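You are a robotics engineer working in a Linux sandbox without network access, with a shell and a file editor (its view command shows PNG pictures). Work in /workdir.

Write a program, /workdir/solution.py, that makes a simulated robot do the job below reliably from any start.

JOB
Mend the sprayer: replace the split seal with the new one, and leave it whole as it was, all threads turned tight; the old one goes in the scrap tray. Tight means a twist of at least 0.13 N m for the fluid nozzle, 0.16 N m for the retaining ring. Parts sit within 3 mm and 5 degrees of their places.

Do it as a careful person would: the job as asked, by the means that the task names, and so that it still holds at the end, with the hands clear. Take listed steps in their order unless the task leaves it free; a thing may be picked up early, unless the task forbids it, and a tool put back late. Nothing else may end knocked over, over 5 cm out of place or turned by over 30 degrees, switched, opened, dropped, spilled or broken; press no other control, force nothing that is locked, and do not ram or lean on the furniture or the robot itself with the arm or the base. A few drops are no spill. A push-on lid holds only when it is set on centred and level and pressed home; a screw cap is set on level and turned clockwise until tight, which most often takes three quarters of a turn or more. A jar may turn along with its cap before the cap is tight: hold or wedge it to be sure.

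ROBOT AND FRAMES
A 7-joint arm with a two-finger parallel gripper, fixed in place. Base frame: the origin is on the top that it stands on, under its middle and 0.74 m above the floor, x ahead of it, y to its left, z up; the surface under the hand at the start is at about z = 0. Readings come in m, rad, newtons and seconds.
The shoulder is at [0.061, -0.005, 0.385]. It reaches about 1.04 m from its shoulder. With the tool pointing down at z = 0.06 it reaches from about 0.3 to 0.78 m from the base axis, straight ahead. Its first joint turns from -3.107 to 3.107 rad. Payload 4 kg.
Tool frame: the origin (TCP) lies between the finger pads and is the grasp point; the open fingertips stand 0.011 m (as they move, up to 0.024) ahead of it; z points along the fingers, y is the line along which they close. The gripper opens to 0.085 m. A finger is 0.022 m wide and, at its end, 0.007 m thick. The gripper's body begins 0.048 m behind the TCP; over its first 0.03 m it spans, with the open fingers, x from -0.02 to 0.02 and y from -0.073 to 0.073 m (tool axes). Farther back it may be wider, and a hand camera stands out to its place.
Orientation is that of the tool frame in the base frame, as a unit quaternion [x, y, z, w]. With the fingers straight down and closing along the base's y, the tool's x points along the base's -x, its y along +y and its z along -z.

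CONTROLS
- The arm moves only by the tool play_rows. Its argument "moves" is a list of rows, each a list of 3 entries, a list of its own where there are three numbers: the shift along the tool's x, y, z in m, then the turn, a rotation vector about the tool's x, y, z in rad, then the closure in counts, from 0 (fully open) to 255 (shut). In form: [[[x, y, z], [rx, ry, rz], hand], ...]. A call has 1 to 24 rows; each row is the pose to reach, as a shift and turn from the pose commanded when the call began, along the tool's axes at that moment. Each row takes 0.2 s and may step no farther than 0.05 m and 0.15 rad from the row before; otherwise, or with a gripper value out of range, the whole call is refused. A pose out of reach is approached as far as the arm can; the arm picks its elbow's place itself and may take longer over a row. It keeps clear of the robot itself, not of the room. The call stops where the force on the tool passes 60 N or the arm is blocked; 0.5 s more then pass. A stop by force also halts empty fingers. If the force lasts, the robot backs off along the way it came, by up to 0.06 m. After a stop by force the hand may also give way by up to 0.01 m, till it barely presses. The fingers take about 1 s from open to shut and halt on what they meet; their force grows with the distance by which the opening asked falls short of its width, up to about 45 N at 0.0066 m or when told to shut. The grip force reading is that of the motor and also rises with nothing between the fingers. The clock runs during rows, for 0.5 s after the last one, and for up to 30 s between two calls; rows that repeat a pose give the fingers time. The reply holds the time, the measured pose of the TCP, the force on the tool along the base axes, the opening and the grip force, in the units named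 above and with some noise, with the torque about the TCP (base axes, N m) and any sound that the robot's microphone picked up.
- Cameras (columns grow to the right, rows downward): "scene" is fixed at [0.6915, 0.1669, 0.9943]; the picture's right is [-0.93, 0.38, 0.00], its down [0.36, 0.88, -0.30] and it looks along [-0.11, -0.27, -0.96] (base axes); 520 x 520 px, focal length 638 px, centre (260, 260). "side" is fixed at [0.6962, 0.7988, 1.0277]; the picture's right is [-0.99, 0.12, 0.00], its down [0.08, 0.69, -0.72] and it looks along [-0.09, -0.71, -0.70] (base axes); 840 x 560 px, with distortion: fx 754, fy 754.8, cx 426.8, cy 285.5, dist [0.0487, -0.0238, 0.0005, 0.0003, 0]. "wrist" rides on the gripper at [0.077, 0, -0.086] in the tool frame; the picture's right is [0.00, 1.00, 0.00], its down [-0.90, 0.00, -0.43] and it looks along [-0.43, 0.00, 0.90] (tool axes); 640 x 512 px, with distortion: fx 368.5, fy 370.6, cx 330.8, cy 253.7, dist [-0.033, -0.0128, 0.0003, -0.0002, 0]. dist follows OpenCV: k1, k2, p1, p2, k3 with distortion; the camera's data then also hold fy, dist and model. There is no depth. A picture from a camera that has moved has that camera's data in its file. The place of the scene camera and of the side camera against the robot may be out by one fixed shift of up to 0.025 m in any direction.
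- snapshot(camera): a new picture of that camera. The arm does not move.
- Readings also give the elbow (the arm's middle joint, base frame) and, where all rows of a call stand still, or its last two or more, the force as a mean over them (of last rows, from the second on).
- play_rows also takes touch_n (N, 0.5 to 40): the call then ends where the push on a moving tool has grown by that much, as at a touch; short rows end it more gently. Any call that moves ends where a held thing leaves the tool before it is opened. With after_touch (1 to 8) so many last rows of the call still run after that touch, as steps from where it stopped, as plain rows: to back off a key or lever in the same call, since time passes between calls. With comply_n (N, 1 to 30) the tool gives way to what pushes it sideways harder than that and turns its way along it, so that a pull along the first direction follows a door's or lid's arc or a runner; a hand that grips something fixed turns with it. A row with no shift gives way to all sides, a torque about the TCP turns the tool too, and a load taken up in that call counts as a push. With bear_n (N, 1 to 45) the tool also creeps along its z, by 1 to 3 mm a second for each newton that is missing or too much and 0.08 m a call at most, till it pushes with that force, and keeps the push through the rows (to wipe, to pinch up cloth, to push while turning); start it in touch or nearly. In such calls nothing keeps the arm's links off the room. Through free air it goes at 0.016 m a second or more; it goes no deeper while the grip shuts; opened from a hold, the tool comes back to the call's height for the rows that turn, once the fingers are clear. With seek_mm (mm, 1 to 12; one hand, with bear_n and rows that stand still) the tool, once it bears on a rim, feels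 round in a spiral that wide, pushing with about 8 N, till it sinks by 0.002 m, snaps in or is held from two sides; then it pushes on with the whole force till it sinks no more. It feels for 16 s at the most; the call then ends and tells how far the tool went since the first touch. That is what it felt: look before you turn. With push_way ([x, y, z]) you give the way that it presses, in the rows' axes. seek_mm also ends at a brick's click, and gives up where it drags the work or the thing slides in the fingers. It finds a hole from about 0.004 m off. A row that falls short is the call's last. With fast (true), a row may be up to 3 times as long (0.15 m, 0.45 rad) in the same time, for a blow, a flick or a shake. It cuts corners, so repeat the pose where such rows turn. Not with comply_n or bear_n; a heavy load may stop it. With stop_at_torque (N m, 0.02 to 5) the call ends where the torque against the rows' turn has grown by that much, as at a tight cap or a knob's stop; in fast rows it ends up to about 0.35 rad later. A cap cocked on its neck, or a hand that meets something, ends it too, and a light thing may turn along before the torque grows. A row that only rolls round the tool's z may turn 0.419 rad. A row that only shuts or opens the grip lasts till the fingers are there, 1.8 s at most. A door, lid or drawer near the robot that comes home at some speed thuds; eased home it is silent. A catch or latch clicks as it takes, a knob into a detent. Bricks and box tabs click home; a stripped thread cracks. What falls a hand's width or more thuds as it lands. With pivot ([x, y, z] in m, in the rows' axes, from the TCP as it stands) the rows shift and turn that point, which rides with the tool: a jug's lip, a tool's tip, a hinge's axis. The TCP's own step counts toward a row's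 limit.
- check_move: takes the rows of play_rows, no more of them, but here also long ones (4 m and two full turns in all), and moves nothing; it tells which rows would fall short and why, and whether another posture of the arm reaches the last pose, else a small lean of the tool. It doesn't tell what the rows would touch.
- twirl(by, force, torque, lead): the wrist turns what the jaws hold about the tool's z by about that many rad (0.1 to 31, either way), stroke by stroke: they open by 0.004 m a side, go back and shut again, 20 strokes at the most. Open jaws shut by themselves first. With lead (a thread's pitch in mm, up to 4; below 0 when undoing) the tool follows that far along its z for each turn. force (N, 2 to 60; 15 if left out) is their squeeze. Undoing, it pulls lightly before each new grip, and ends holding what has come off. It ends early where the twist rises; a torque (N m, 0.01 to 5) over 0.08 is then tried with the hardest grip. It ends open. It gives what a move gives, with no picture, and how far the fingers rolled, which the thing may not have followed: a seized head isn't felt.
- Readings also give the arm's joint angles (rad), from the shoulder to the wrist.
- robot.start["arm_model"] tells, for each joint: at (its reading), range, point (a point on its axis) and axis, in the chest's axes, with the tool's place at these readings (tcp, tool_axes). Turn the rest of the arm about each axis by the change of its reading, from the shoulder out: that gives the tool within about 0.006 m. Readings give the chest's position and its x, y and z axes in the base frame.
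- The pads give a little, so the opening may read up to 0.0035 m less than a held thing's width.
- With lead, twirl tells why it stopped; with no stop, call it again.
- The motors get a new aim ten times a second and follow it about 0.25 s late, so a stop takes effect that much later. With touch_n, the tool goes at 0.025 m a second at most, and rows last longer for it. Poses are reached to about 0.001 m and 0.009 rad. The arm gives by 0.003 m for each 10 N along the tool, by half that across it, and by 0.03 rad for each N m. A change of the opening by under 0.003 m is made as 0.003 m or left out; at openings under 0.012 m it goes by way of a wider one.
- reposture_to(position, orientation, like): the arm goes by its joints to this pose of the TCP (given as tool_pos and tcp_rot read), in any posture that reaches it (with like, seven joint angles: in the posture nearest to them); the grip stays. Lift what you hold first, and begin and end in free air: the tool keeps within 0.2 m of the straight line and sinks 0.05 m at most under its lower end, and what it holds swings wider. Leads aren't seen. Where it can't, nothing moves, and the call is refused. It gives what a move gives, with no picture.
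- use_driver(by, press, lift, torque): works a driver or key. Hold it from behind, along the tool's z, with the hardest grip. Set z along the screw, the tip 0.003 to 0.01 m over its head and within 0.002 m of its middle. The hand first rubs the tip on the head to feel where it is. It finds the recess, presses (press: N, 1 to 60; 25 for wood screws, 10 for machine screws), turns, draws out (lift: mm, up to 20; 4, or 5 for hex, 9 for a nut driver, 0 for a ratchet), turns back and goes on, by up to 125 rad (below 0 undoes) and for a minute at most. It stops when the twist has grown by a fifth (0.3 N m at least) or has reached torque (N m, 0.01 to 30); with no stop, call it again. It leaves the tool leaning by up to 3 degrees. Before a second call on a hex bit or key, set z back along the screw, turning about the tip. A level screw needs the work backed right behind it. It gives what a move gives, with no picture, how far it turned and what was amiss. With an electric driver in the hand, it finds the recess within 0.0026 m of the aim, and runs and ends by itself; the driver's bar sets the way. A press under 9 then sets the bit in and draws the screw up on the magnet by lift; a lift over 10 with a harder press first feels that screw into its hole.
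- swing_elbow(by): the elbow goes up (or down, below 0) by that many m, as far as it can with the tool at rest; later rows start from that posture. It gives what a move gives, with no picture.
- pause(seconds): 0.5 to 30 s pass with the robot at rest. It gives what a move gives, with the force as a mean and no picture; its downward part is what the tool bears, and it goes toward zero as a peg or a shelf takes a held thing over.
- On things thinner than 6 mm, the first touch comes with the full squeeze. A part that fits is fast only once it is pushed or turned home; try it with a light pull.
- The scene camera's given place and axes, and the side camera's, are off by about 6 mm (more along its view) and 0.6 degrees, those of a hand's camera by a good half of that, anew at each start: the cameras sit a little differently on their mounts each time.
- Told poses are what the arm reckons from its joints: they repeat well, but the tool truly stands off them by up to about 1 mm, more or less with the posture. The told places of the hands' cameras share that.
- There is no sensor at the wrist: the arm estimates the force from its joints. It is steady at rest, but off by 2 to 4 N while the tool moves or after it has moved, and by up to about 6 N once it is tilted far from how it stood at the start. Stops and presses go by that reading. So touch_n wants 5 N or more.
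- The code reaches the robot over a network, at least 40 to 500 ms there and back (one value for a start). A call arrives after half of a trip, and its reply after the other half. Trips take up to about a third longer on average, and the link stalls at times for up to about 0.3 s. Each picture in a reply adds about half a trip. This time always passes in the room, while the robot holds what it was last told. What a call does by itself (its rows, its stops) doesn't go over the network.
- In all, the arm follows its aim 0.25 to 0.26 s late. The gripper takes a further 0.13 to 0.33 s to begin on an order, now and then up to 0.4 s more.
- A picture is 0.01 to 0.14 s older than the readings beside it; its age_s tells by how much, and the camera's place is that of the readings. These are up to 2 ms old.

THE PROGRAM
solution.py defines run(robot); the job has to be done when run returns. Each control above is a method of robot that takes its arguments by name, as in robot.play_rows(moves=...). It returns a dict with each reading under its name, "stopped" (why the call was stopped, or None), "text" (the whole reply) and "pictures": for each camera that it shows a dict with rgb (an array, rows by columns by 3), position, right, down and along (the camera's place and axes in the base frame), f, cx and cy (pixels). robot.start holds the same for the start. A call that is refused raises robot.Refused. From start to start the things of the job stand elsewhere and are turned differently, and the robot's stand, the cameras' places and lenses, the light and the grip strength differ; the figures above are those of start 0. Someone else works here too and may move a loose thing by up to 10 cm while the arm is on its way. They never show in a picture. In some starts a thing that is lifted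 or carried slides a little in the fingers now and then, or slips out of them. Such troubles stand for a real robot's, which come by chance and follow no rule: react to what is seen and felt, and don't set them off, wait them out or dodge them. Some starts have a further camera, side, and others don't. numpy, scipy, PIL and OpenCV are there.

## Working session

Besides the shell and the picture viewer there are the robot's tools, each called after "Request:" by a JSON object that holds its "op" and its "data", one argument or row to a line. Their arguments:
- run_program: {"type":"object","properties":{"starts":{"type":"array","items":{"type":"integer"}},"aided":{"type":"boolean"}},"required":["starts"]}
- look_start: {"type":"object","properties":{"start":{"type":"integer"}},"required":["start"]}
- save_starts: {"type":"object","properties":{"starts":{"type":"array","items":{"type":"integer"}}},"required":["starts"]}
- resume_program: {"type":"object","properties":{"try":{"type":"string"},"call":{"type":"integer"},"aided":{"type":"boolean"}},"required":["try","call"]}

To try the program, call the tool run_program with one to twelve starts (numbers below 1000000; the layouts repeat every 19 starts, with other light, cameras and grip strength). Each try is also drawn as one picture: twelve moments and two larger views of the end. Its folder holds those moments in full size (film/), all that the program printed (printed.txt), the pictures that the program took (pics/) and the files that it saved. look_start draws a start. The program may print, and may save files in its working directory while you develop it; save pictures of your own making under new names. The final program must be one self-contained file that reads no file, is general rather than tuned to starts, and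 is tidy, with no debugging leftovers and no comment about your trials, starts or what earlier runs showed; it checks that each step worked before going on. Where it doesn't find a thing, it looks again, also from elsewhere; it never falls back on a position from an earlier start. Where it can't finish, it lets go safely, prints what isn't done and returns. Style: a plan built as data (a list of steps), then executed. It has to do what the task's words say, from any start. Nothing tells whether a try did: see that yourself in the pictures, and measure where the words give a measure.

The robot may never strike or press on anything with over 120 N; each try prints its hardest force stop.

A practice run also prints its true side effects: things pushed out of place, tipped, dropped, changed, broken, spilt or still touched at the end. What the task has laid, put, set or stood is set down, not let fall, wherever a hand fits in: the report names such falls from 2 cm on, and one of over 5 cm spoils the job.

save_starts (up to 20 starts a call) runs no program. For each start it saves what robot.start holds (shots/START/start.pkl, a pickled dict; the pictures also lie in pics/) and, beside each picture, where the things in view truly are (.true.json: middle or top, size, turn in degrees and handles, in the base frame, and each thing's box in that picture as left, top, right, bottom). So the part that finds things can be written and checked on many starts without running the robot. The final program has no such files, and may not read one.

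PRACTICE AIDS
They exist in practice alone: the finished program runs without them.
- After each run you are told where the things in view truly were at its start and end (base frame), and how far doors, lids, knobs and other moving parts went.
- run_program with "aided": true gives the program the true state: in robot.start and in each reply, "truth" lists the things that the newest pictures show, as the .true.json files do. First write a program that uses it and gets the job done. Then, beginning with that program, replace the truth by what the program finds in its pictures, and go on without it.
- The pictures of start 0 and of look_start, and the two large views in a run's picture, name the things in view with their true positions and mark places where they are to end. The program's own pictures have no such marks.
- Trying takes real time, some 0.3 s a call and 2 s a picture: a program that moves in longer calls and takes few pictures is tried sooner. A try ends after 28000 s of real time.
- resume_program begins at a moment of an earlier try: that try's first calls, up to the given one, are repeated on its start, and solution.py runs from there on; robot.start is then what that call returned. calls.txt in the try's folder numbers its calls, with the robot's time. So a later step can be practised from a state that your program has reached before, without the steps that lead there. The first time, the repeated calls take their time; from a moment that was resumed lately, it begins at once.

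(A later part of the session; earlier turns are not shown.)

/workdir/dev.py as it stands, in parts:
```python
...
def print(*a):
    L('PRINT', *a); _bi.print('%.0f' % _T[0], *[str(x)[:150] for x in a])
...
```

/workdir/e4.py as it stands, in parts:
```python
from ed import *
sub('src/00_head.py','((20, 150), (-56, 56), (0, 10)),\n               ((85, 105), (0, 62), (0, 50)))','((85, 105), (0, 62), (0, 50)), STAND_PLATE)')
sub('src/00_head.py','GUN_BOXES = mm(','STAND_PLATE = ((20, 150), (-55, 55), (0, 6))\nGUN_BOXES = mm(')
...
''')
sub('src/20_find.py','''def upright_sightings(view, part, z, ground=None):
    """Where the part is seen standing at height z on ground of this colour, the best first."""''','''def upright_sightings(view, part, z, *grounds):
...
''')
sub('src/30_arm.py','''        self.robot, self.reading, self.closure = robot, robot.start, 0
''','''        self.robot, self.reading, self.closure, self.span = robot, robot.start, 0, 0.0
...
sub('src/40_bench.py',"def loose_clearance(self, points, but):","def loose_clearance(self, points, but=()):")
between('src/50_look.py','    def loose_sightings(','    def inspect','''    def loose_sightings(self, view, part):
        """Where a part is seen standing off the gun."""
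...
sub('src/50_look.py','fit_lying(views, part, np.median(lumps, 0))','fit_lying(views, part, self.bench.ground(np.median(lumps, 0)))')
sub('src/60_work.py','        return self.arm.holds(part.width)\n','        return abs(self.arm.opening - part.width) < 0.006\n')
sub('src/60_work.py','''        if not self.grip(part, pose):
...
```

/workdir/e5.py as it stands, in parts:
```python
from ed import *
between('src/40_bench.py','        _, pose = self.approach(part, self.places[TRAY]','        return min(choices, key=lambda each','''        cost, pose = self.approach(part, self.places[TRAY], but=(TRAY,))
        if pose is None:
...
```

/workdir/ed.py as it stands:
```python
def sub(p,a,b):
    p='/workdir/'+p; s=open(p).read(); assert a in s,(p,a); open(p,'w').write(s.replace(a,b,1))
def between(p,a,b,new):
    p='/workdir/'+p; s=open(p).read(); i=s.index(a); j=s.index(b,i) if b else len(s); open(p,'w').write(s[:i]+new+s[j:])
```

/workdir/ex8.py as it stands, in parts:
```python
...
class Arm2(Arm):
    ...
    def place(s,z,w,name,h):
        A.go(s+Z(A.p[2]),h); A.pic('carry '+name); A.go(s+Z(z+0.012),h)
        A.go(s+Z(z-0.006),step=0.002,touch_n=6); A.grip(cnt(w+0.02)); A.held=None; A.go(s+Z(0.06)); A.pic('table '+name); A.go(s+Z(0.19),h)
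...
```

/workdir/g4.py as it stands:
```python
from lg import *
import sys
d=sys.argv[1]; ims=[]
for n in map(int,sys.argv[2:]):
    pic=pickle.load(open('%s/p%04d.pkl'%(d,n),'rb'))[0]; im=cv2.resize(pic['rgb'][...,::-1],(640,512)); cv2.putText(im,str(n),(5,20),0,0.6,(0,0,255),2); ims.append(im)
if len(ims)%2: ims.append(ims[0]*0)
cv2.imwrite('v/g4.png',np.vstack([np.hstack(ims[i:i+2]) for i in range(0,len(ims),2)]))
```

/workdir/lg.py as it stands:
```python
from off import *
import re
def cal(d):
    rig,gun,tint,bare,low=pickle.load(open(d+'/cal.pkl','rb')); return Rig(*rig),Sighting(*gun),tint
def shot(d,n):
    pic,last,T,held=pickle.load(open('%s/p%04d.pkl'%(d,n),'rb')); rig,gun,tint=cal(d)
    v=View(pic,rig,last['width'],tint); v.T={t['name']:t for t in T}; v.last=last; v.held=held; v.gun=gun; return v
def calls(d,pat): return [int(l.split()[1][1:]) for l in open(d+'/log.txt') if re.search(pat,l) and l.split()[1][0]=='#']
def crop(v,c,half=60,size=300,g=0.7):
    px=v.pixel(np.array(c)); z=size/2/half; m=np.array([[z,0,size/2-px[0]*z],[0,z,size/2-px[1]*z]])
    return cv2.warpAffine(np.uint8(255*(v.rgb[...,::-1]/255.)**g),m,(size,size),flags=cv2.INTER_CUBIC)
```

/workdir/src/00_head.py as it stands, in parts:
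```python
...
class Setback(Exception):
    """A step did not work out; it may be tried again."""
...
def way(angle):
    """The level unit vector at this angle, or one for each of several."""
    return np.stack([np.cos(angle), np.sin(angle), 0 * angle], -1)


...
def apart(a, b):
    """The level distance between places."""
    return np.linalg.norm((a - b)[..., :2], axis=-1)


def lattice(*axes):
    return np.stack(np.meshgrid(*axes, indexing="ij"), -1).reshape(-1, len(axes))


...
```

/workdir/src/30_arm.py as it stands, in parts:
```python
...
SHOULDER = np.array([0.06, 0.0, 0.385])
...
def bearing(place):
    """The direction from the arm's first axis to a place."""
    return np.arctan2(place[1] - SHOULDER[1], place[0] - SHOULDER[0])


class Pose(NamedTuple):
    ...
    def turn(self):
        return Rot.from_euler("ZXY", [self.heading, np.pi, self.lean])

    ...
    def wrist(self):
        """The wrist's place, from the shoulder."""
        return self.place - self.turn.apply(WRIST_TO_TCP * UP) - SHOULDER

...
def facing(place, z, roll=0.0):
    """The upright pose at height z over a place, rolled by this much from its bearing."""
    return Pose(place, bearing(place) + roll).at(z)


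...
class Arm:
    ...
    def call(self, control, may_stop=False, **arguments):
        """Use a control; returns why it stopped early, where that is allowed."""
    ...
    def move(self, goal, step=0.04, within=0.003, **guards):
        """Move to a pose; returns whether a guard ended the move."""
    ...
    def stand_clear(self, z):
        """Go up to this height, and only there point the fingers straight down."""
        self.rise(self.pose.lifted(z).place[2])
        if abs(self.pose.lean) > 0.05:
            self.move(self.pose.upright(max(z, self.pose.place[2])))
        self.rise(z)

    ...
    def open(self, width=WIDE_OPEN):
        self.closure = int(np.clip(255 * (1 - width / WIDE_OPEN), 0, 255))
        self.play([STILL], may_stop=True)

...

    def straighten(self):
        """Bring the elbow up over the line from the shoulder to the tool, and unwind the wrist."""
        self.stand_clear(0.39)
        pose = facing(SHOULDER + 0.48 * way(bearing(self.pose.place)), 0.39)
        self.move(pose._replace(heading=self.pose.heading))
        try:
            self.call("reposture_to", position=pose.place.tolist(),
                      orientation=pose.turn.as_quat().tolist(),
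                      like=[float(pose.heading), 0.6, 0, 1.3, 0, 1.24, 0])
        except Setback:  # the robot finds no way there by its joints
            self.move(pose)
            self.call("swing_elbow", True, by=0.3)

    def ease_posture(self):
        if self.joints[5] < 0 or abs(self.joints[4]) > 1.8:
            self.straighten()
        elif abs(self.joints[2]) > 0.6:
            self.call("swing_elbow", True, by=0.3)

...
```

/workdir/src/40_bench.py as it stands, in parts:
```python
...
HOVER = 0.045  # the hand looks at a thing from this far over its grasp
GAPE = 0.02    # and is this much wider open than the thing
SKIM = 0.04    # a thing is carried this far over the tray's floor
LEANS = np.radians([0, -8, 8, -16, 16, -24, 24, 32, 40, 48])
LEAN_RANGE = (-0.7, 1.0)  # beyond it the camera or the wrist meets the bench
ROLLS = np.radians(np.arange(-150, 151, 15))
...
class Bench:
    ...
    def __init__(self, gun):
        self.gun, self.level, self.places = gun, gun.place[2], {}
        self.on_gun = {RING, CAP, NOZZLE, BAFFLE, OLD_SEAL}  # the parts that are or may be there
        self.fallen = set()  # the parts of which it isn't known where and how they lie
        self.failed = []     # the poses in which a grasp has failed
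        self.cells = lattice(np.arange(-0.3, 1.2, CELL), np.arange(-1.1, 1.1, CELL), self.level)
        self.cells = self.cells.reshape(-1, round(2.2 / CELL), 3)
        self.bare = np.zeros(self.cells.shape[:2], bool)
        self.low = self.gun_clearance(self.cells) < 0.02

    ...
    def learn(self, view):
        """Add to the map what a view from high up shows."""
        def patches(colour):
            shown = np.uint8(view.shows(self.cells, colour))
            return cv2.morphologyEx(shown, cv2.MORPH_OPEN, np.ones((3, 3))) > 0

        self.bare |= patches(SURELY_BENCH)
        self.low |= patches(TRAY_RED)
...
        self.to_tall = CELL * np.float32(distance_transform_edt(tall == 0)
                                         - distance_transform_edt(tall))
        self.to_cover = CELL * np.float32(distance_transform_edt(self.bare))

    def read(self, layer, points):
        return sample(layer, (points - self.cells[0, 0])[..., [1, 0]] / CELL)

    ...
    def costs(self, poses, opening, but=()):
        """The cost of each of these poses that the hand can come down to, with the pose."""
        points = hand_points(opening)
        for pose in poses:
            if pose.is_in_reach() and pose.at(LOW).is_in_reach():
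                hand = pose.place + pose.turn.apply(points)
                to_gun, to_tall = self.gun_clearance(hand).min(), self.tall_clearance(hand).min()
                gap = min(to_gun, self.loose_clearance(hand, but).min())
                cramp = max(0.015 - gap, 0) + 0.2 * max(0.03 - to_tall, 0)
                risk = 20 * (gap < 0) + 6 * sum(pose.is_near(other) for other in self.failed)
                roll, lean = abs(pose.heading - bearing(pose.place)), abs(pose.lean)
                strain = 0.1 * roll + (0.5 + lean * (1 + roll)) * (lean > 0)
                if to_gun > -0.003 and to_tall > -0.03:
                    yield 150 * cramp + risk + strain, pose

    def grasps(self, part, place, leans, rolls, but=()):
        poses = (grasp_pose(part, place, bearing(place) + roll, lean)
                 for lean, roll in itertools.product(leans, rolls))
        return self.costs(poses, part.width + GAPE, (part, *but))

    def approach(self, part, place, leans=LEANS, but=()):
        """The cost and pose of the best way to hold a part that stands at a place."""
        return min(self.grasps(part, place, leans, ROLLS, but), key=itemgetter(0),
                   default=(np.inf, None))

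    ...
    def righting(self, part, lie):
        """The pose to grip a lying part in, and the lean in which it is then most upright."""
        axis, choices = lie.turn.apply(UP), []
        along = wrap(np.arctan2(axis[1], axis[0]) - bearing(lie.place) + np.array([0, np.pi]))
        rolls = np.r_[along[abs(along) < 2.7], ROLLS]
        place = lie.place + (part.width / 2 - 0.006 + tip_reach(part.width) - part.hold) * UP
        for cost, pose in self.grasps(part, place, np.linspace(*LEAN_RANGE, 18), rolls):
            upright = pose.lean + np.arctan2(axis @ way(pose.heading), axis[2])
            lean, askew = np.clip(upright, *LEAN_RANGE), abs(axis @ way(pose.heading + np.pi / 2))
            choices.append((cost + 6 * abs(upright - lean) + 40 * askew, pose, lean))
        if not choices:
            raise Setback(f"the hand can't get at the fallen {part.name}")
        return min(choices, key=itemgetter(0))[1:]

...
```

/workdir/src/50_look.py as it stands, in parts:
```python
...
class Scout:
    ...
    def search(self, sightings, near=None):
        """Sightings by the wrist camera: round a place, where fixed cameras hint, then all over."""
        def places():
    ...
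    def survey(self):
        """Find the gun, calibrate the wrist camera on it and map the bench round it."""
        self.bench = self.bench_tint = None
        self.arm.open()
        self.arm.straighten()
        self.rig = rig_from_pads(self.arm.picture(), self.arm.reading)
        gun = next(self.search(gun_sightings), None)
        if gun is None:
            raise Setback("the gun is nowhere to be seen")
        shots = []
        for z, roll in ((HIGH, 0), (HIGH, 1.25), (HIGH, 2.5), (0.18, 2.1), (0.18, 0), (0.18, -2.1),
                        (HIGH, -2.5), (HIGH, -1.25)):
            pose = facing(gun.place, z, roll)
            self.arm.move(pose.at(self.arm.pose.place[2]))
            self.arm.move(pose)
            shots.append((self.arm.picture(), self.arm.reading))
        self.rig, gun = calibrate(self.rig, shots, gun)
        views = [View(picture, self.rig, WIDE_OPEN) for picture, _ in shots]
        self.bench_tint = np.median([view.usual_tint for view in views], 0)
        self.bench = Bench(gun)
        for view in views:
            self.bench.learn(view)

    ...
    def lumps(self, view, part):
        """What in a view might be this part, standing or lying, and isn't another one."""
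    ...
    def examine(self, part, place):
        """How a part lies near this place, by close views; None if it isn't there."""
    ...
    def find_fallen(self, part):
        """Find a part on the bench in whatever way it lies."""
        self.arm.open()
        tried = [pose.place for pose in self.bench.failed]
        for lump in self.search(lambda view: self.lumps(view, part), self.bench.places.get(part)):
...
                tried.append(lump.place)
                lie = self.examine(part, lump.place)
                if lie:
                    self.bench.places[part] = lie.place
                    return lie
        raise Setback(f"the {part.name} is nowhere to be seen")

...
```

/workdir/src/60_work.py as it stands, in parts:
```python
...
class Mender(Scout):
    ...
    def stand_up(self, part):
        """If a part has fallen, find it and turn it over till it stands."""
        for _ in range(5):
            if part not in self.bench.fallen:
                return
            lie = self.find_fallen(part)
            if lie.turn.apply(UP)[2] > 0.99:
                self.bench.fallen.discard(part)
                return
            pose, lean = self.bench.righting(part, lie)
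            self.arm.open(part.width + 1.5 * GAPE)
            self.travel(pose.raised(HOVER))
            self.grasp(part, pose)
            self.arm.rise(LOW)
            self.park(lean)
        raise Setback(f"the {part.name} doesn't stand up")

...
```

Request:
{"op": "run_program", "data": {
  "starts": [121,102],
  "aided": true
}}

```text
start 121: the program ran to its end; ended at 144 s after 52 calls; force stops 0; side effects: none; picture: runs/024_start121/film.png
truly, at the start (base frame, m): new seal middle [0.136, 0.83, 0.004], turned 10.0 degrees; air cap middle [0.225, 0.5, 0.13], turned -90.0 degrees; retaining ring middle [0.225, 0.5, 0.107], turned -90.0 degrees; gun scrap top [0.325, 0.144, 0.004], turned -115.0 degrees
truly, at the end (base frame, m): new seal middle [0.136, 0.83, 0.004], turned 10.0 degrees; air cap middle [0.225, 0.5, 0.13], turned -90.0 degrees; retaining ring middle [0.225, 0.5, 0.107], turned -90.0 degrees; gun scrap top [0.325, 0.144, 0.004], turned -115.0 degrees; scrap tray middle [0.325, 0.144, 0.013], turned -115.0 degrees; gun leaflet middle [0.626, 0.475, 0.133], turned -85.0 degrees
1.69 base REFUSED [1.5, 0.44, -0.3, 1.36, 0.13, 1.36, 1.29]
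1.69 fit REFUSED [1.5, 0.45, -0.3, 1.36, 0.13, 1.36, 1.29]
1.69 tw REFUSED [1.5, 0.45, -0.3, 1.36, 0.13, 1.36, 1.29]
1.69 r.55 ok [1.68, 0.6, -0.01, 1.07, 0.01, 1.47, 0.0]
1.69 z.34 REFUSED [1.47, 0.48, -0.35, 1.47, 0.17, 1.21, 1.25]
1.57 base REFUSED [1.36, 0.45, -0.32, 1.36, 0.14, 1.36, 1.28]
1.57 fit REFUSED [1.36, 0.45, -0.32, 1.36, 0.14, 1.36, 1.28]
1.57 tw REFUSED [1.36, 0.45, -0.32, 1.36, 0.14, 1.36, 1.28]
1.57 r.55 ok [1.56, 0.6, -0.02, 1.08, 0.01, 1.46, -0.01]
1.57 z.34 ok [1.48, 0.47, -0.14, 1.47, 0.07, 1.21, -0.05]
1.3 base ok [1.21, 0.43, -0.14, 1.37, 0.06, 1.35, -0.05]
1.3 fit ok [1.27, 0.43, -0.04, 1.36, 0.02, 1.35, -0.02]
1.3 tw ok [1.37, 0.43, 0.12, 1.37, -0.04, 1.35, 0.04]
1.3 r.55 ok [1.29, 0.6, -0.01, 1.08, 0.0, 1.46, 0.0]
1.3 z.34 ok [1.24, 0.46, -0.1, 1.47, 0.04, 1.21, -0.04]
0.9 base ok [0.84, 0.43, -0.08, 1.37, 0.03, 1.35, -0.02]
0.9 fit ok [0.88, 0.43, -0.02, 1.36, 0.01, 1.35, -0.0]
0.9 tw ok [0.93, 0.42, 0.05, 1.37, -0.03, 1.35, 0.03]
0.9 r.55 ok [0.9, 0.6, 0.0, 1.08, 0.0, 1.47, 0.0]
0.9 z.34 ok [0.87, 0.46, -0.04, 1.48, 0.02, 1.21, -0.01]
0.3 base ok [0.21, 0.43, -0.14, 1.36, 0.06, 1.35, -0.04]
0.3 fit ok [0.29, 0.43, -0.02, 1.36, 0.01, 1.35, -0.0]
0.3 tw ok [0.33, 0.42, 0.04, 1.37, -0.02, 1.35, 0.02]
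0.3 r.55 ok [0.3, 0.6, 0.01, 1.08, -0.01, 1.47, 0.01]
0.3 z.34 ok [0.25, 0.46, -0.08, 1.47, 0.04, 1.21, -0.03]

start 102: the program ran to its end; ended at 142 s after 52 calls; force stops 0; side effects: none; picture: runs/024_start102/film.png
truly, at the start (base frame, m): new seal middle [0.136, 0.83, 0.004], turned 10.0 degrees; air cap middle [0.225, 0.5, 0.13], turned -90.0 degrees; fluid nozzle middle [0.225, 0.5, 0.126], turned -90.0 degrees; retaining ring middle [0.225, 0.5, 0.107], turned -90.0 degrees; gun scrap top [0.325, 0.144, 0.004], turned -115.0 degrees
truly, at the end (base frame, m): new seal middle [0.136, 0.83, 0.004], turned 10.0 degrees; air cap middle [0.225, 0.5, 0.13], turned -90.0 degrees; retaining ring middle [0.225, 0.5, 0.107], turned -90.0 degrees; gun scrap top [0.325, 0.144, 0.004], turned -115.0 degrees; scrap tray middle [0.325, 0.144, 0.013], turned -115.0 degrees; gun leaflet middle [0.626, 0.475, 0.133], turned -85.0 degrees
1.69 base REFUSED [1.55, 0.44, -0.22, 1.35, 0.1, 1.36, 1.32]
1.69 fit REFUSED [1.55, 0.44, -0.22, 1.35, 0.1, 1.36, 1.32]
1.69 tw REFUSED [1.52, 0.44, -0.26, 1.36, 0.11, 1.35, 1.31]
1.69 r.55 ok [1.7, 0.6, 0.03, 1.08, -0.02, 1.47, 0.02]
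1.69 z.34 REFUSED [1.47, 0.48, -0.34, 1.48, 0.16, 1.21, 1.26]
1.57 base REFUSED [1.37, 0.44, -0.31, 1.36, 0.13, 1.36, 1.29]
1.57 fit REFUSED [1.37, 0.45, -0.31, 1.36, 0.13, 1.36, 1.29]
1.57 tw REFUSED [1.37, 0.45, -0.31, 1.36, 0.13, 1.36, 1.29]
1.57 r.55 ok [1.56, 0.6, -0.02, 1.08, 0.01, 1.46, 0.0]
1.57 z.34 ok [1.49, 0.47, -0.12, 1.47, 0.06, 1.21, -0.05]
1.3 base ok [1.22, 0.43, -0.12, 1.36, 0.05, 1.35, -0.04]
1.3 fit ok [1.28, 0.42, -0.03, 1.37, 0.02, 1.35, -0.01]
1.3 tw ok [1.37, 0.42, 0.12, 1.37, -0.05, 1.35, 0.05]
1.3 r.55 ok [1.3, 0.6, 0.0, 1.07, -0.0, 1.47, 0.01]
1.3 z.34 ok [1.22, 0.47, -0.12, 1.47, 0.05, 1.21, -0.04]
0.9 base ok [0.85, 0.43, -0.08, 1.36, 0.03, 1.35, -0.02]
0.9 fit ok [0.87, 0.43, -0.03, 1.36, 0.01, 1.35, -0.0]
0.9 tw ok [0.92, 0.42, 0.04, 1.37, -0.02, 1.35, 0.02]
0.9 r.55 ok [0.9, 0.6, 0.01, 1.08, -0.01, 1.46, 0.01]
0.9 z.34 ok [0.88, 0.46, -0.03, 1.48, 0.01, 1.2, -0.01]
0.3 base ok [0.21, 0.43, -0.13, 1.36, 0.05, 1.35, -0.04]
0.3 fit ok [0.29, 0.42, -0.01, 1.37, 0.0, 1.35, 0.0]
0.3 tw ok [0.33, 0.42, 0.06, 1.37, -0.02, 1.35, 0.03]
0.3 r.55 ok [0.31, 0.6, 0.02, 1.08, -0.01, 1.46, 0.01]
0.3 z.34 ok [0.25, 0.46, -0.08, 1.47, 0.03, 1.21, -0.03]
```

```bash
cd /workdir && grep -v "is_seen\|loose_sight" runs/023_start130/log.txt | awk '$1>1195 && $1<1270' | cut -c1-200 | head -60; echo; grep -v "is_seen\|loose_sight" runs/023_start135/log.txt | awk '$1>294 && $1<680' | grep -v "  \. " | cut -c1-260 | head -60
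```

```text
1196.0 #590   . play_ 11  [0.1384, 0.2782, 0.3397] F [0.7, 1.6, -0.9] Tz 0.07 w 0.0851 j [-0.705, -0.984] 
1197.3 #591   . play_ 3  [0.1389, 0.2777, 0.34] F [0.4, 0.3, 0.9] Tz 0.03 w 0.0851 j [-0.724, -1.098] 
1198.2 #592   . swing 0 {'by': 0.3} [0.1392, 0.2777, 0.3398] F [0.4, 0.3, 0.9] Tz 0.03 w 0.0851 j [-0.724, -1.098] 
1200.8 #593   . play_ 10  [0.1383, 0.2792, 0.3406] F [-0.4, 0.4, 0.7] Tz -0.07 w 0.0851 j [-0.646, -2.155] 
1202.2 #594   . play_ 4  [0.1385, 0.2798, 0.3402] F [-0.1, -1.2, 0.0] Tz 0.07 w 0.0851 j [-0.513, -1.614] 
1203.8 #595   . play_ 5  [0.138, 0.2791, 0.1952] F [-0.4, 0.1, 0.5] Tz 0.11 w 0.0851 j [-0.499, -1.618] 
1205.4 #596   . play_ 5  [0.1385, 0.279, 0.1005] F [-0.3, -0.4, 0.3] Tz 0.16 w 0.0851 j [-0.436, -1.562] 
1205.4 #597 lumps   split seal -> [] ([0.325, 0.35, 0.102], 90.0, 0)
1205.4 #597 lumps   split seal -> [] ([0.325, 0.35, 0.102], 90.0, 0)
1205.4 #597 lumps   split seal -> [S([ 0.1333  0.2764 -0.0001] 26.31)] ([0.325, 0.35, 0.102], 90.0, 0)
1205.4 #597 examine  split seal [ 0.1388  0.279  -0.0001] -> S([ 0.1234  0.2849 -0.0001] 0.47 ax[-0.2   0.98  0.  ]) ([0.325, 0.35, 0.102], 90.0, 0)
1205.4 #597 righting  split seal S([ 0.1234  0.2849 -0.0001] 0.47 ax[-0.2   0.98  0.  ]) -> [P([0.1275 0.2812 0.0352] h2.399 l0.60), 1.0000] ([0.325, 0.35, 0.102], 90.0, 0)
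1211.0 #598   . play_ 1  [0.1388, 0.2793, 0.1002] F [-0.2, 0.0, 0.0] Tz 0.14 w 0.0613 j [-0.436, -1.562] 
1213.8 #599   . play_ 11  [0.1387, 0.2783, 0.3405] F [0.3, -0.7, -0.5] Tz 0.16 w 0.0613 j [-0.541, -1.609] 
1215.2 #600   . play_ 4  [0.1392, 0.2777, 0.3403] F [0.3, 0.8, 0.5] Tz 0.04 w 0.0613 j [-0.679, -2.128] 
1216.0 #601   . swing 0 {'by': 0.3} [0.1393, 0.2776, 0.3404] F [0.4, 0.8, 0.4] Tz 0.04 w 0.0613 j [-0.679, -2.126] 
1221.3 #602   . play_ 23  [0.1285, 0.2813, 0.3398] F [0.7, -0.3, -0.2] Tz 0.05 w 0.0613 j [-1.023, 0.552] 
1222.7 #603   . play_ 4  [0.1271, 0.2817, 0.3399] F [-0.8, 0.4, 0.8] Tz 0.02 w 0.0613 j [-1.086, 0.911] 
1224.9 #604   . play_ 8  [0.1273, 0.2815, 0.34] F [0.2, -0.1, 0.1] Tz 0.16 w 0.0613 j [-1.007, 2.014] 
1226.5 #605   . play_ 5  [0.1271, 0.2811, 0.1944] F [0.3, -0.4, -0.4] Tz 0.0 w 0.0613 j [-0.855, 2.049] 
1228.1 #606   . play_ 6  [0.1277, 0.2809, 0.0845] F [0.1, -0.9, -1.1] Tz 0.04 w 0.0613 j [-0.721, 2.126] 
1228.9 #607   . play_ 2  [0.1274, 0.2809, 0.0839] F [-0.2, -0.5, -1.4] Tz 0.11 w 0.0613 j [-0.721, 2.126] 
1229.7 #608   . play_ 2  [0.1274, 0.2808, 0.0839] F [-0.1, -0.5, -1.3] Tz 0.11 w 0.0613 j [-0.721, 2.126] 
1230.5 #609   . play_ 2  [0.1275, 0.2809, 0.0839] F [-0.1, -0.5, -1.4] Tz 0.12 w 0.0613 j [-0.721, 2.126] 
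1231.3 #610   . play_ 2  [0.1274, 0.2809, 0.0839] F [-0.2, -0.6, -1.4] Tz 0.11 w 0.0613 j [-0.721, 2.126] 
1232.1 #611   . play_ 2  [0.1274, 0.2808, 0.0839] F [-0.1, -0.6, -1.4] Tz 0.11 w 0.0613 j [-0.721, 2.126] 
1232.1 #611 PRINT Setback (put the split seal in the scrap tray): the arm can't get to a pose
1232.1 #611 STEP clear the hand
1233.3 #612   . play_ 1  [0.1274, 0.2809, 0.0839] F [-0.1, -0.5, -1.4] Tz 0.12 w 0.0812 j [-0.721, 2.126] 
1235.1 #613   . play_ 6  [0.1274, 0.2802, 0.1946] F [-0.1, 0.2, 0.1] Tz 0.03 w 0.0812 j [-0.841, 2.065] 
1235.1 #613 STEP put the split seal in the scrap tray
1237.1 #614   . play_ 7  [0.1279, 0.2806, 0.3393] F [0.0, -0.3, -1.0] Tz -0.04 w 0.0812 j [-1.035, 1.997] 
1239.2 #615   . play_ 7  [0.128, 0.2809, 0.3401] F [0.3, 1.4, -0.5] Tz 0.17 w 0.0812 j [-1.002, 0.955] 
1240.1 #616   . swing 0 {'by': 0.3} [0.128, 0.2807, 0.3401] F [0.3, 1.4, -0.6] Tz 0.16 w 0.0812 j [-1.002, 0.955] 
1243.0 #617   . play_ 11  [0.3074, 0.5994, 0.3391] F [0.8, 0.0, 0.6] Tz -0.02 w 0.0812 j [-0.41, -0.122] 
1244.0 #618   . play_ 2  [0.3076, 0.5991, 0.3391] F [0.8, 0.1, 0.8] Tz -0.05 w 0.0812 j [-0.412, -0.12] 
1244.0 #619 tray_sightings  -0.0001 -> [S([0.3217 0.6297 0.0039] 1.03)] 
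1245.9 #620   . play_ 5  [0.3221, 0.6294, 0.1939] F [0.0, 0.6, 2.3] Tz 0.0 w 0.0812 j [-0.377, -0.129] 
1247.0 #621   . play_ 2  [0.3221, 0.6293, 0.1953] F [-0.6, 0.6, 1.5] Tz 0.1 w 0.0812 j [-0.379, -0.131] 
1248.5 #623   . play_ 1  [0.322, 0.6293, 0.1951] F [-0.5, 0.7, 1.6] Tz 0.09 w 0.0851 j [-0.379, -0.131] 
1250.5 #624   . play_ 7  [0.3084, 0.5989, 0.3398] F [-0.1, 0.2, 0.9] Tz 0.02 w 0.0851 j [-0.386, -0.113] 
1253.5 #625   . play_ 12  [0.1997, 0.2099, 0.34] F [0.3, 0.6, -0.4] Tz 0.03 w 0.0851 j [-0.466, 0.045] 
1254.5 #626   . play_ 2  [0.2, 0.2104, 0.3399] F [0.1, 0.7, -0.7] Tz 0.02 w 0.0851 j [-0.468, 0.044] 
1254.5 #627 lumps   split seal -> [S([ 0.0997  0.2045 -0.0001] 24.74)] ([0.325, 0.35, 0.102], 90.0, 0)
1260.2 #628   . play_ 19  [0.1038, 0.2261, 0.3396] F [1.1, -0.3, 0.7] Tz -0.01 w 0.0851 j [-0.527, 1.927] 
1262.0 #629   . play_ 6  [0.1004, 0.2047, 0.3397] F [0.1, 0.6, 0.1] Tz 0.16 w 0.0851 j [-0.283, 2.442] 
1263.6 #630   . play_ 5  [0.0999, 0.2043, 0.195] F [-0.9, -0.7, -0.1] Tz 0.11 w 0.0851 j [-0.316, 2.543] 
1265.0 #631   . play_ 5  [0.0995, 0.2043, 0.1187] F [0.9, 0.3, 0.5] Tz 0.13 w 0.0851 j [-0.339, 2.594] 
1265.8 #632   . play_ 2  [0.0996, 0.2044, 0.1189] F [0.9, 0.3, 0.4] Tz 0.13 w 0.0851 j [-0.339, 2.594] 
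1266.6 #633   . play_ 2  [0.0997, 0.2044, 0.1188] F [0.9, 0.3, 0.5] Tz 0.13 w 0.0851 j [-0.339, 2.594] 
1267.4 #634   . play_ 2  [0.0996, 0.2044, 0.1188] F [0.9, 0.3, 0.4] Tz 0.14 w 0.0851 j [-0.339, 2.594] 
1268.2 #635   . play_ 2  [0.0996, 0.2044, 0.1188] F [0.8, 0.3, 0.5] Tz 0.13 w 0.0851 j [-0.339, 2.594] 
1269.0 #636   . play_ 2  [0.0996, 0.2044, 0.1188] F [0.8, 0.3, 0.5] Tz 0.13 w 0.0851 j [-0.339, 2.594] 
1269.0 #636 PRINT Setback (put the split seal in the scrap tray): the arm can't get to a pose
1269.0 #636 STEP clear the hand
1269.8 #637   . play_ 1  [0.0996, 0.2044, 0.1188] F [0.9, 0.3, 0.5] Tz 0.13 w 0.0851 j [-0.339, 2.594] 

 294.8 #146 DROP fluid nozzle [ 0.0368 -0.046   0.1947]
 294.8 #148 FRESH 0
 294.8 #148 LANDED fluid nozzle [ 0.0433 -0.0685  0.0097] 90 [0.504 0.283 0.01 ]
 294.8 #148 PRINT Setback (take off the fluid nozzle): left the tool (made to)
 294.8 #148 STEP clear the hand
 296.9 #149 STEP take off the fluid nozzle
 305.0 #154 lumps   fluid nozzle -> [S([0.5052 0.2821 0.0003] 0.57), S([0.0562 0.4905 0.0003] 28.29), S([0.6031 0.2131 0.0003] 22.32), S([0.4504 0.1991 0.0003] 21.40)] ([0.504, 0.283, 0.01], -118.0, 90)
 327.9 #165 lumps   fluid nozzle -> [] ([0.504, 0.283, 0.01], -118.0, 90)
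 327.9 #165 lumps   fluid nozzle -> [] ([0.504, 0.283, 0.01], -118.0, 90)
 327.9 #165 lumps   fluid nozzle -> [S([0.507  0.2816 0.0003] 0.49), S([0.5083 0.2859 0.0003] 20.63)] ([0.504, 0.283, 0.01], -118.0, 90)
 327.9 #165 examine  fluid nozzle [0.5052 0.2821 0.0003] -> S([0.5103 0.2797 0.0003] 0.51 ax[-0.88  0.47  0.  ]) ([0.504, 0.283, 0.01], -118.0, 90)
 327.9 #165 righting  fluid nozzle S([0.5103 0.2797 0.0003] 0.51 ax[-0.88  0.47  0.  ]) -> [P([0.5051 0.2825 0.0302] h2.652 l-0.60), 0.9708] ([0.504, 0.283, 0.01], -118.0, 90)
 351.1 #173 PRINT Setback (take off the fluid nozzle): the fingers met something on their way to the fluid nozzle
 351.1 #173 STEP clear the hand
 354.5 #175 STEP take off the fluid nozzle
 367.6 #182 lumps   fluid nozzle -> [S([0.5053 0.2848 0.0003] 0.50), S([0.516  0.1287 0.0003] 29.61), S([0.0629 0.4962 0.0003] 29.01), S([0.6032 0.2127 0.0003] 22.62)] ([0.504, 0.283, 0.01], -118.0, 90)
 390.3 #193 lumps   fluid nozzle -> [] ([0.504, 0.283, 0.01], -118.0, 90)
 390.3 #193 lumps   fluid nozzle -> [] ([0.504, 0.283, 0.01], -118.0, 90)
 390.3 #193 lumps   fluid nozzle -> [S([0.5066 0.2815 0.0003] 0.48)] ([0.504, 0.283, 0.01], -118.0, 90)
 390.3 #193 examine  fluid nozzle [0.5053 0.2848 0.0003] -> S([0.5103 0.2798 0.0003] 0.53 ax[-0.88  0.47  0.  ]) ([0.504, 0.283, 0.01], -118.0, 90)
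 390.3 #193 righting  fluid nozzle S([0.5103 0.2798 0.0003] 0.53 ax[-0.88  0.47  0.  ]) -> [P([0.4998 0.2854 0.0276] h-0.490 l0.90), -0.6708] ([0.504, 0.283, 0.01], -118.0, 90)
 408.1 #200 PRINT Setback (take off the fluid nozzle): the fingers met something on their way to the fluid nozzle
 408.1 #200 STEP clear the hand
 412.0 #202 STEP take off the fluid nozzle
 423.7 #208 lumps   fluid nozzle -> [S([0.0623 0.4965 0.0003] 27.95), S([0.4477 0.1985 0.0003] 24.46), S([0.5054 0.3561 0.0003] 21.36)] ([0.504, 0.283, 0.01], -118.0, 90)
 465.3 #226 lumps   fluid nozzle -> [] ([0.504, 0.283, 0.01], -118.0, 90)
 465.3 #226 lumps   fluid nozzle -> [] ([0.504, 0.283, 0.01], -118.0, 90)
 465.3 #226 lumps   fluid nozzle -> [] ([0.504, 0.283, 0.01], -118.0, 90)
 465.3 #226 examine  fluid nozzle [0.0623 0.4965 0.0003] -> None ([0.504, 0.283, 0.01], -118.0, 90)
 495.2 #239 lumps   fluid nozzle -> [] ([0.504, 0.283, 0.01], -118.0, 90)
 495.2 #239 lumps   fluid nozzle -> [S([0.5054 0.2819 0.0003] 0.49)] ([0.504, 0.283, 0.01], -118.0, 90)
 495.2 #239 lumps   fluid nozzle -> [S([0.5982 0.2119 0.0003] 23.84)] ([0.504, 0.283, 0.01], -118.0, 90)
 495.2 #239 examine  fluid nozzle [0.4477 0.1985 0.0003] -> None ([0.504, 0.283, 0.01], -118.0, 90)
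 529.9 #254 lumps   fluid nozzle -> [S([0.5092 0.2811 0.0003] 0.48)] ([0.504, 0.283, 0.01], -118.0, 90)
 529.9 #254 lumps   fluid nozzle -> [] ([0.504, 0.283, 0.01], -118.0, 90)
 529.9 #254 lumps   fluid nozzle -> [S([0.506  0.2828 0.0003] 0.51)] ([0.504, 0.283, 0.01], -118.0, 90)
 529.9 #254 examine  fluid nozzle [0.5054 0.3561 0.0003] -> None ([0.504, 0.283, 0.01], -118.0, 90)
 547.7 #261 lumps   fluid nozzle -> [S([0.517  0.1289 0.0003] 27.18), S([0.5995 0.2099 0.0003] 22.23)] ([0.504, 0.283, 0.01], -118.0, 90)
 568.9 #272 lumps   fluid nozzle -> [S([0.5985 0.2121 0.0003] 27.06)] ([0.504, 0.283, 0.01], -118.0, 90)
 568.9 #272 lumps   fluid nozzle -> [] ([0.504, 0.283, 0.01], -118.0, 90)
 568.9 #272 lumps   fluid nozzle -> [] ([0.504, 0.283, 0.01], -118.0, 90)
 568.9 #272 examine  fluid nozzle [0.517  0.1289 0.0003] -> None ([0.504, 0.283, 0.01], -118.0, 90)
 605.9 #289 lumps   fluid nozzle -> [] ([0.504, 0.283, 0.01], -118.0, 90)
 605.9 #289 lumps   fluid nozzle -> [S([0.677  0.3564 0.0003] 28.82)] ([0.504, 0.283, 0.01], -118.0, 90)
 605.9 #289 lumps   fluid nozzle -> [] ([0.504, 0.283, 0.01], -118.0, 90)
 605.9 #289 examine  fluid nozzle [0.5995 0.2099 0.0003] -> None ([0.504, 0.283, 0.01], -118.0, 90)
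 614.8 #294 lumps   fluid nozzle -> [S([0.505  0.2829 0.0003] 0.62), S([0.6023 0.213  0.0003] 24.58), S([0.4513 0.2006 0.0003] 23.97)] ([0.504, 0.283, 0.01], -118.0, 90)
 641.5 #306 lumps   fluid nozzle -> [] ([0.504, 0.283, 0.01], -118.0, 90)
 641.5 #306 lumps   fluid nozzle -> [] ([0.504, 0.283, 0.01], -118.0, 90)
 641.5 #306 lumps   fluid nozzle -> [S([0.5063 0.281  0.0003] 0.49)] ([0.504, 0.283, 0.01], -118.0, 90)
 641.5 #306 examine  fluid nozzle [0.505  0.2829 0.0003] -> S([0.5102 0.2799 0.0003] 0.51 ax[-0.88  0.47  0.  ]) ([0.504, 0.283, 0.01], -118.0, 90)
 641.5 #306 righting  fluid nozzle S([0.5102 0.2799 0.0003] 0.51 ax[-0.88  0.47  0.  ]) -> [P([0.5088 0.2807 0.0307] h2.648 l-0.40), 1.0000] ([0.504, 0.283, 0.01], -118.0, 90)
 666.3 #315 grip  fluid nozzle P([0.5088 0.2807 0.0307] h2.648 l-0.40) -> True ([0.505, 0.283, 0.01], -118.0, 90)
 668.8 #316    | heard: thud
 671.0 #317 DROP fluid nozzle [ 0.041  -0.0637  0.1947]
 671.0 #319 FRESH 0
 671.0 #319 LANDED fluid nozzle [ 0.0412 -0.0707  0.0097] 90 [0.504 0.286 0.01 ]
 671.0 #319 PRINT Setback (take off the fluid nozzle): left the tool (made to)
 671.0 #319 STEP clear the hand
 673.2 #320 STEP take off the fluid nozzle
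```

```bash
cd /workdir && ls runs/023_start130/p05[89]*.pkl runs/023_start130/p062*.pkl; python g4.py runs/023_start130 597 627; python - <<'E'
import cv2
a=cv2.imread('/workdir/v/g4.png'); b=cv2.imread('/workdir/runs/023_start130/film.png'); print(b.shape)
b=cv2.resize(b,(a.shape[1],int(b.shape[0]*a.shape[1]/b.shape[1])))
import numpy as np; cv2.imwrite('/workdir/v/g4.png',np.vstack([a,b]))
E
```

```text
runs/023_start130/p0581.pkl
runs/023_start130/p0589.pkl
runs/023_start130/p0597.pkl
runs/023_start130/p0622.pkl
runs/023_start130/p0627.pkl
(1000, 1280, 3)
```

View /workdir/v/g4.png

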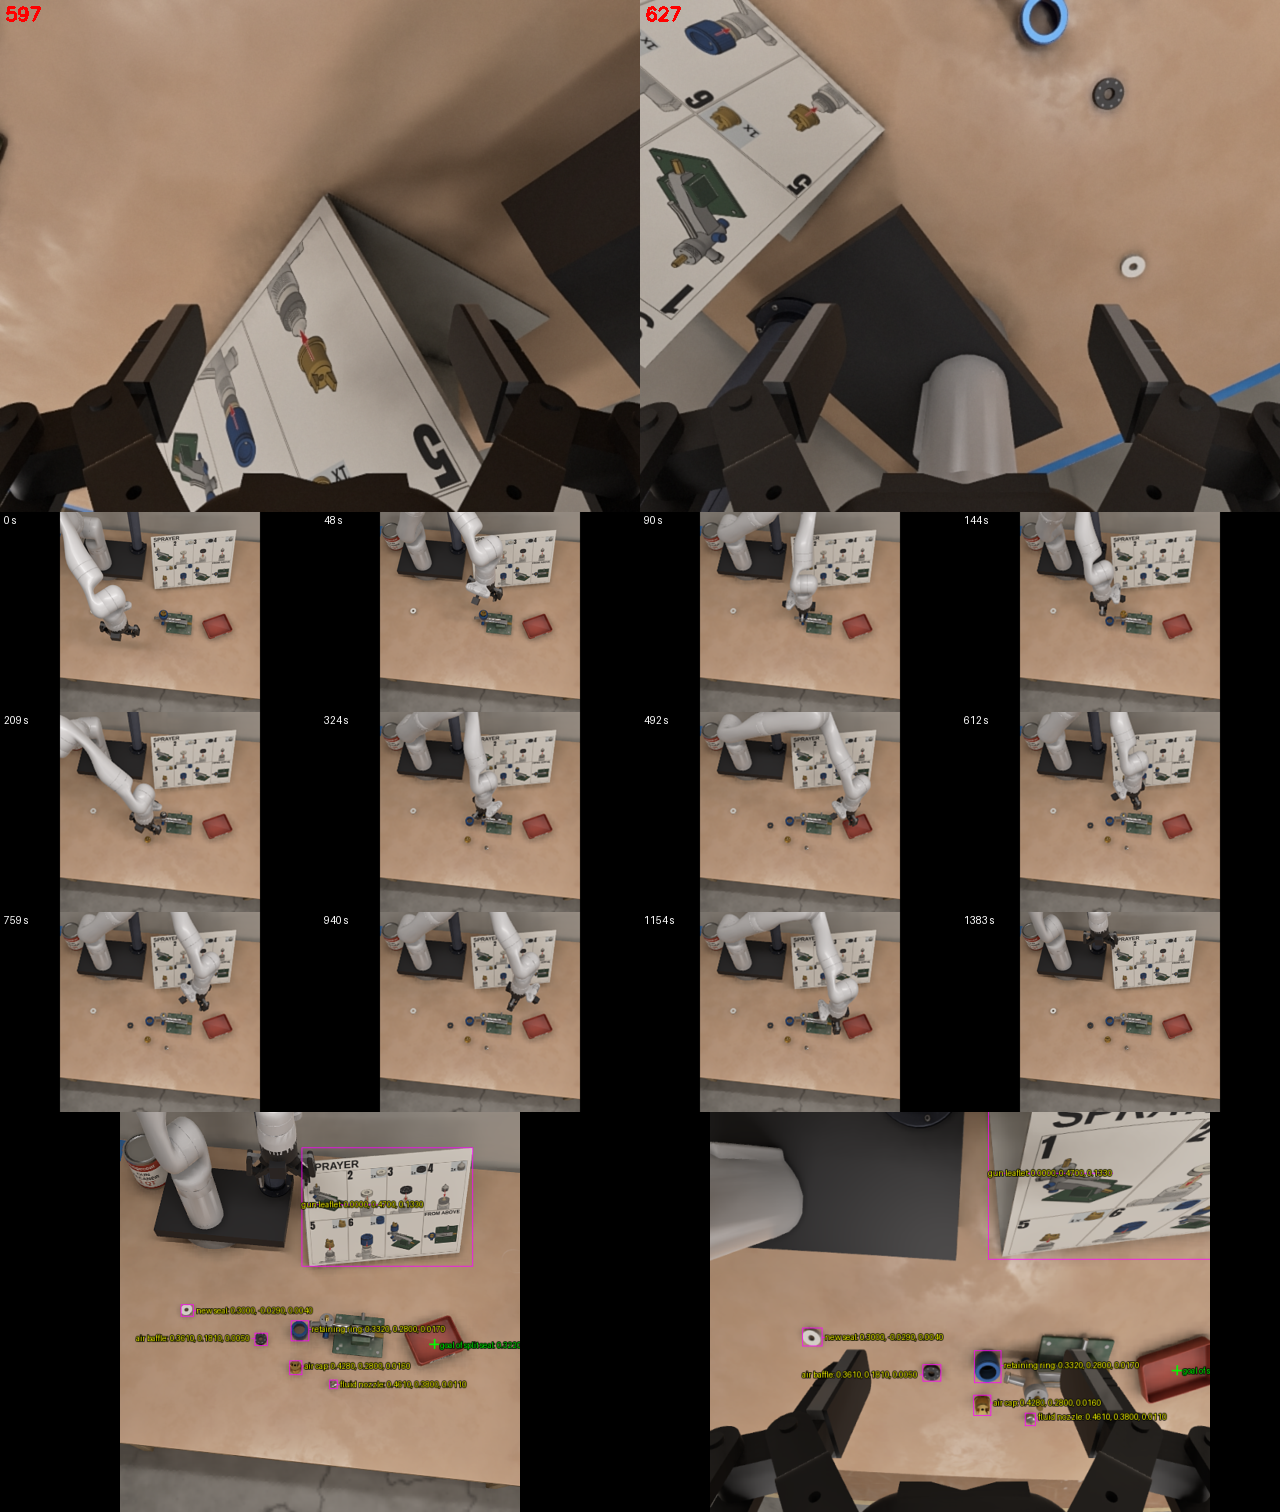

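```bash
cd /workdir && cat > slips.py <<'E'
import glob,re,numpy as np
for f in sorted(glob.glob('runs/0*/log.txt')):
    L=open(f).read().split('\n'); gun=None; tg=None
    for i,l in enumerate(L):
        m=re.search(r'GUN \[(.*?)\] (\S+)',l)
        if m: gun=np.array(m[1].split(),float); yaw=np.radians(float(m[2]))
        m=re.search(r'^\s*([\d.]+) #\d+ grip  (.*?) P',l)
        if m: tg=float(m[1]); name=m[2]; ig=i
        if '  . play' in l and 'held thing left' in l and gun is not None and tg:
            p=np.array(re.search(r'\[(.*?)\]',l)[1].split(','),float)-gun; c,s=np.cos(yaw),np.sin(yaw)
            q=np.array([c*p[0]+s*p[1],-s*p[0]+c*p[1],p[2]])*1000
            land=''
            for k in L[i:i+80]:
                m=re.search(r'lumps +%s .*\(\[(.*?)\], \S+, (\d+)\)'%name,k)
                if m:
                    p=np.array(m[1].split(','),float)-gun; land='%s tilt %s'%(np.round(np.array([c*p[0]+s*p[1],-s*p[0]+c*p[1],p[2]])*1000),m[2]); break
            print(f[5:-8].ljust(13),name.ljust(15),'t+%.1f'%(float(l.split()[0])-tg),'call',sum('  . play' in x for x in L[ig:i+1]),q.round(),re.search(r'row (\d+)',l)[1],'of',l.split()[4],'->',land)
E
python slips.py
```

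```text
015_start13   fluid nozzle    t+2.6 call 1 [ -12. -141.  196.] 8 of 8 -> 
015_start13   fluid nozzle    t+10.7 call 6 [ -11. -140.  117.] 4 of 6 -> 
015_start14   split seal      t+80.0 call 28 [394.  72. 195.] 4 of 4 -> 
016_start1    air baffle      t+291.4 call 103 [ 138. -140.  163.] 3 of 3 -> 
016_start12   air cap         t+2.1 call 1 [-140.   -4.  151.] 6 of 8 -> 
016_start18   air cap         t+7.5 call 4 [ -62. -126.   73.] 6 of 6 -> 
016_start4    air baffle      t+442.8 call 165 [  5. 143. 195.] 9 of 9 -> 
016_start5    fluid nozzle    t+61.3 call 24 [-139.   -6.   70.] 6 of 6 -> 
017_start42   air baffle      t+5.4 call 3 [  32. -141.  195.] 5 of 5 -> [  33. -162.    5.] tilt 0
017_start49   air cap         t+1.6 call 1 [-136.  -25.  164.] 6 of 8 -> [-80.  -0.  16.] tilt 0
018_start45   new seal        t+4.6 call 2 [  3.  10. 196.] 5 of 6 -> [-38. 204.   5.] tilt 180
018_start53   new seal        t+7.7 call 3 [  26. -114.  195.] 8 of 17 -> [ 25. -71.   4.] tilt 0
018_start55   fluid nozzle    t+62.8 call 25 [  -0. -144.   75.] 6 of 6 -> [ -70. -129.   10.] tilt 90
020_start106  split seal      t+8.2 call 4 [314. 147. 110.] 5 of 5 -> 
020_start107  air cap         t+3.9 call 2 [  0.   1. 195.] 5 of 5 -> [-138. -104.   14.] tilt 99
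020_start107  air cap         t+1.6 call 1 [ -15. -291.  120.] 4 of 8 -> [ -15. -287.   16.] tilt 0
020_start109  air cap         t+3.5 call 2 [-44.  25. 194.] 4 of 6 -> [-21.  47.  16.] tilt 0
020_start110  fluid nozzle    t+64.3 call 23 [-70.  66. 195.] 20 of 23 -> [  0.   0. 126.] tilt 0
021_start118  air baffle      t+5.1 call 3 [ 145. -142.  194.] 7 of 7 -> [ 153. -152.    5.] tilt 0
021_start120  air baffle      t+4.5 call 2 [ -0.   1. 194.] 8 of 8 -> [199. 182.   5.] tilt 0
023_start112  fluid nozzle    t+55.6 call 23 [ -6. -72. 195.] 9 of 19 -> [-20. -83.  10.] tilt 90
023_start117  fluid nozzle    t+6.3 call 2 [ 191. -128.  194.] 14 of 14 -> [ 203. -233.    8.] tilt 127
023_start118  new seal        t+1.9 call 1 [ -72. -117.  168.] 6 of 8 -> [ -72. -118.    4.] tilt 0
023_start133  retaining ring  t+2.5 call 1 [-140. -237.  194.] 8 of 8 -> [-132. -229.   17.] tilt 180
023_start134  fluid nozzle    t+63.8 call 23 [  52. -134.  195.] 23 of 23 -> [ -12. -172.   11.] tilt 0
023_start134  new seal        t+5.3 call 2 [-141.  136.  194.] 7 of 13 -> [-201.  176.    4.] tilt 0
023_start134  new seal        t+5.3 call 2 [ -0.   0. 196.] 8 of 8 -> [  4. 118.   4.] tilt 0
023_start135  air cap         t+4.9 call 3 [ 109. -131.  195.] 5 of 6 -> [ 72. -74.  16.] tilt 0
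```

```bash
cd /workdir && python - <<'E'
from ed import *
H,F,A,B,L,W='src/00_head.py','src/20_find.py','src/30_arm.py','src/40_bench.py','src/50_look.py','src/60_work.py'
between(A,'    def straighten(','    def ease_posture','''    def straighten(self):
        """Bring the elbow up over the line from the shoulder to the tool, and unwind the wrist."""
        self.stand_clear(0.39)
        for out, share in ((0.55, 1), (0.5, 0.8), (0.55, 0.8), (0.48, 0.5)):
            pose = facing(SHOULDER + out * way(share * bearing(self.pose.place)), 0.39)
            try:
                self.call("reposture_to", position=pose.place.tolist(),
                          orientation=pose.turn.as_quat().tolist(),
                          like=[float(pose.heading), 0.55, 0, 1.2, 0, 1.4, 0])
                return
            except Setback:  # the robot's own body is in the way here
                self.move(pose._replace(heading=self.pose.heading))
        raise Setback("the arm finds no way to a plain posture")

''')
sub(B,'''        tall = cv2.medianBlur(np.uint8(~self.bare & ~self.low), 7)
''','''        unknown = np.uint8(~self.bare & ~self.low)
        tall = unknown & cv2.dilate(cv2.medianBlur(unknown, 7), np.ones((7, 7)))
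''')
sub(B,"risk = 20 * (gap < 0)","risk = 50 * (gap < 0)")
sub(B,"def grasps(self, part, place, leans, rolls, but=()):","def grasps(self, part, place, leans, rolls, gape=GAPE, but=()):")
sub(B,"part.width + GAPE, (part, *but))","part.width + gape, (part, *but))")
sub(B,"self.grasps(part, place, leans, ROLLS, but)","self.grasps(part, place, leans, ROLLS, but=but)")
sub(B,"np.linspace(*LEAN_RANGE, 18), rolls):","np.linspace(*LEAN_RANGE, 18), rolls, WIDE_GAPE):")
sub(B,'''GAPE = 0.02    # and is this much wider open than the thing
''','''GAPE, WIDE_GAPE = 0.02, 0.03  # and is this much wider open than it, if it stands or lies
''')
sub(W,"part.width + 1.5 * GAPE","part.width + WIDE_GAPE")
sub(B,"        self.cells = lattice(","        self.blanks = []     # the places where a close look has shown nothing\n        self.cells = lattice(")
between(L,"        tried = [pose.place","        raise Setback(f\"the {part.name} is nowhere",'''        for lump in self.search(lambda view: self.lumps(view, part), bench.places.get(part)):
            tried = bench.blanks + [pose.place for pose in bench.failed]
            if sum(apart(lump.place, place) < 0.015 for place in tried) < 3:
                bench.blanks.append(lump.place)  # till it proves otherwise
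                lie = self.examine(part, lump.place)
                if lie:
                    bench.blanks.pop()
                    bench.places[part] = lie.place
                    return lie
''')
sub(L,'''        self.arm.open()
        for lump in''','''        bench = self.bench
        self.arm.open()
        for lump in''')
E
./build.sh dev.py; awk 'length>100{print FILENAME": "FNR}' src/*.py
```

```text
1576 solution.py
```

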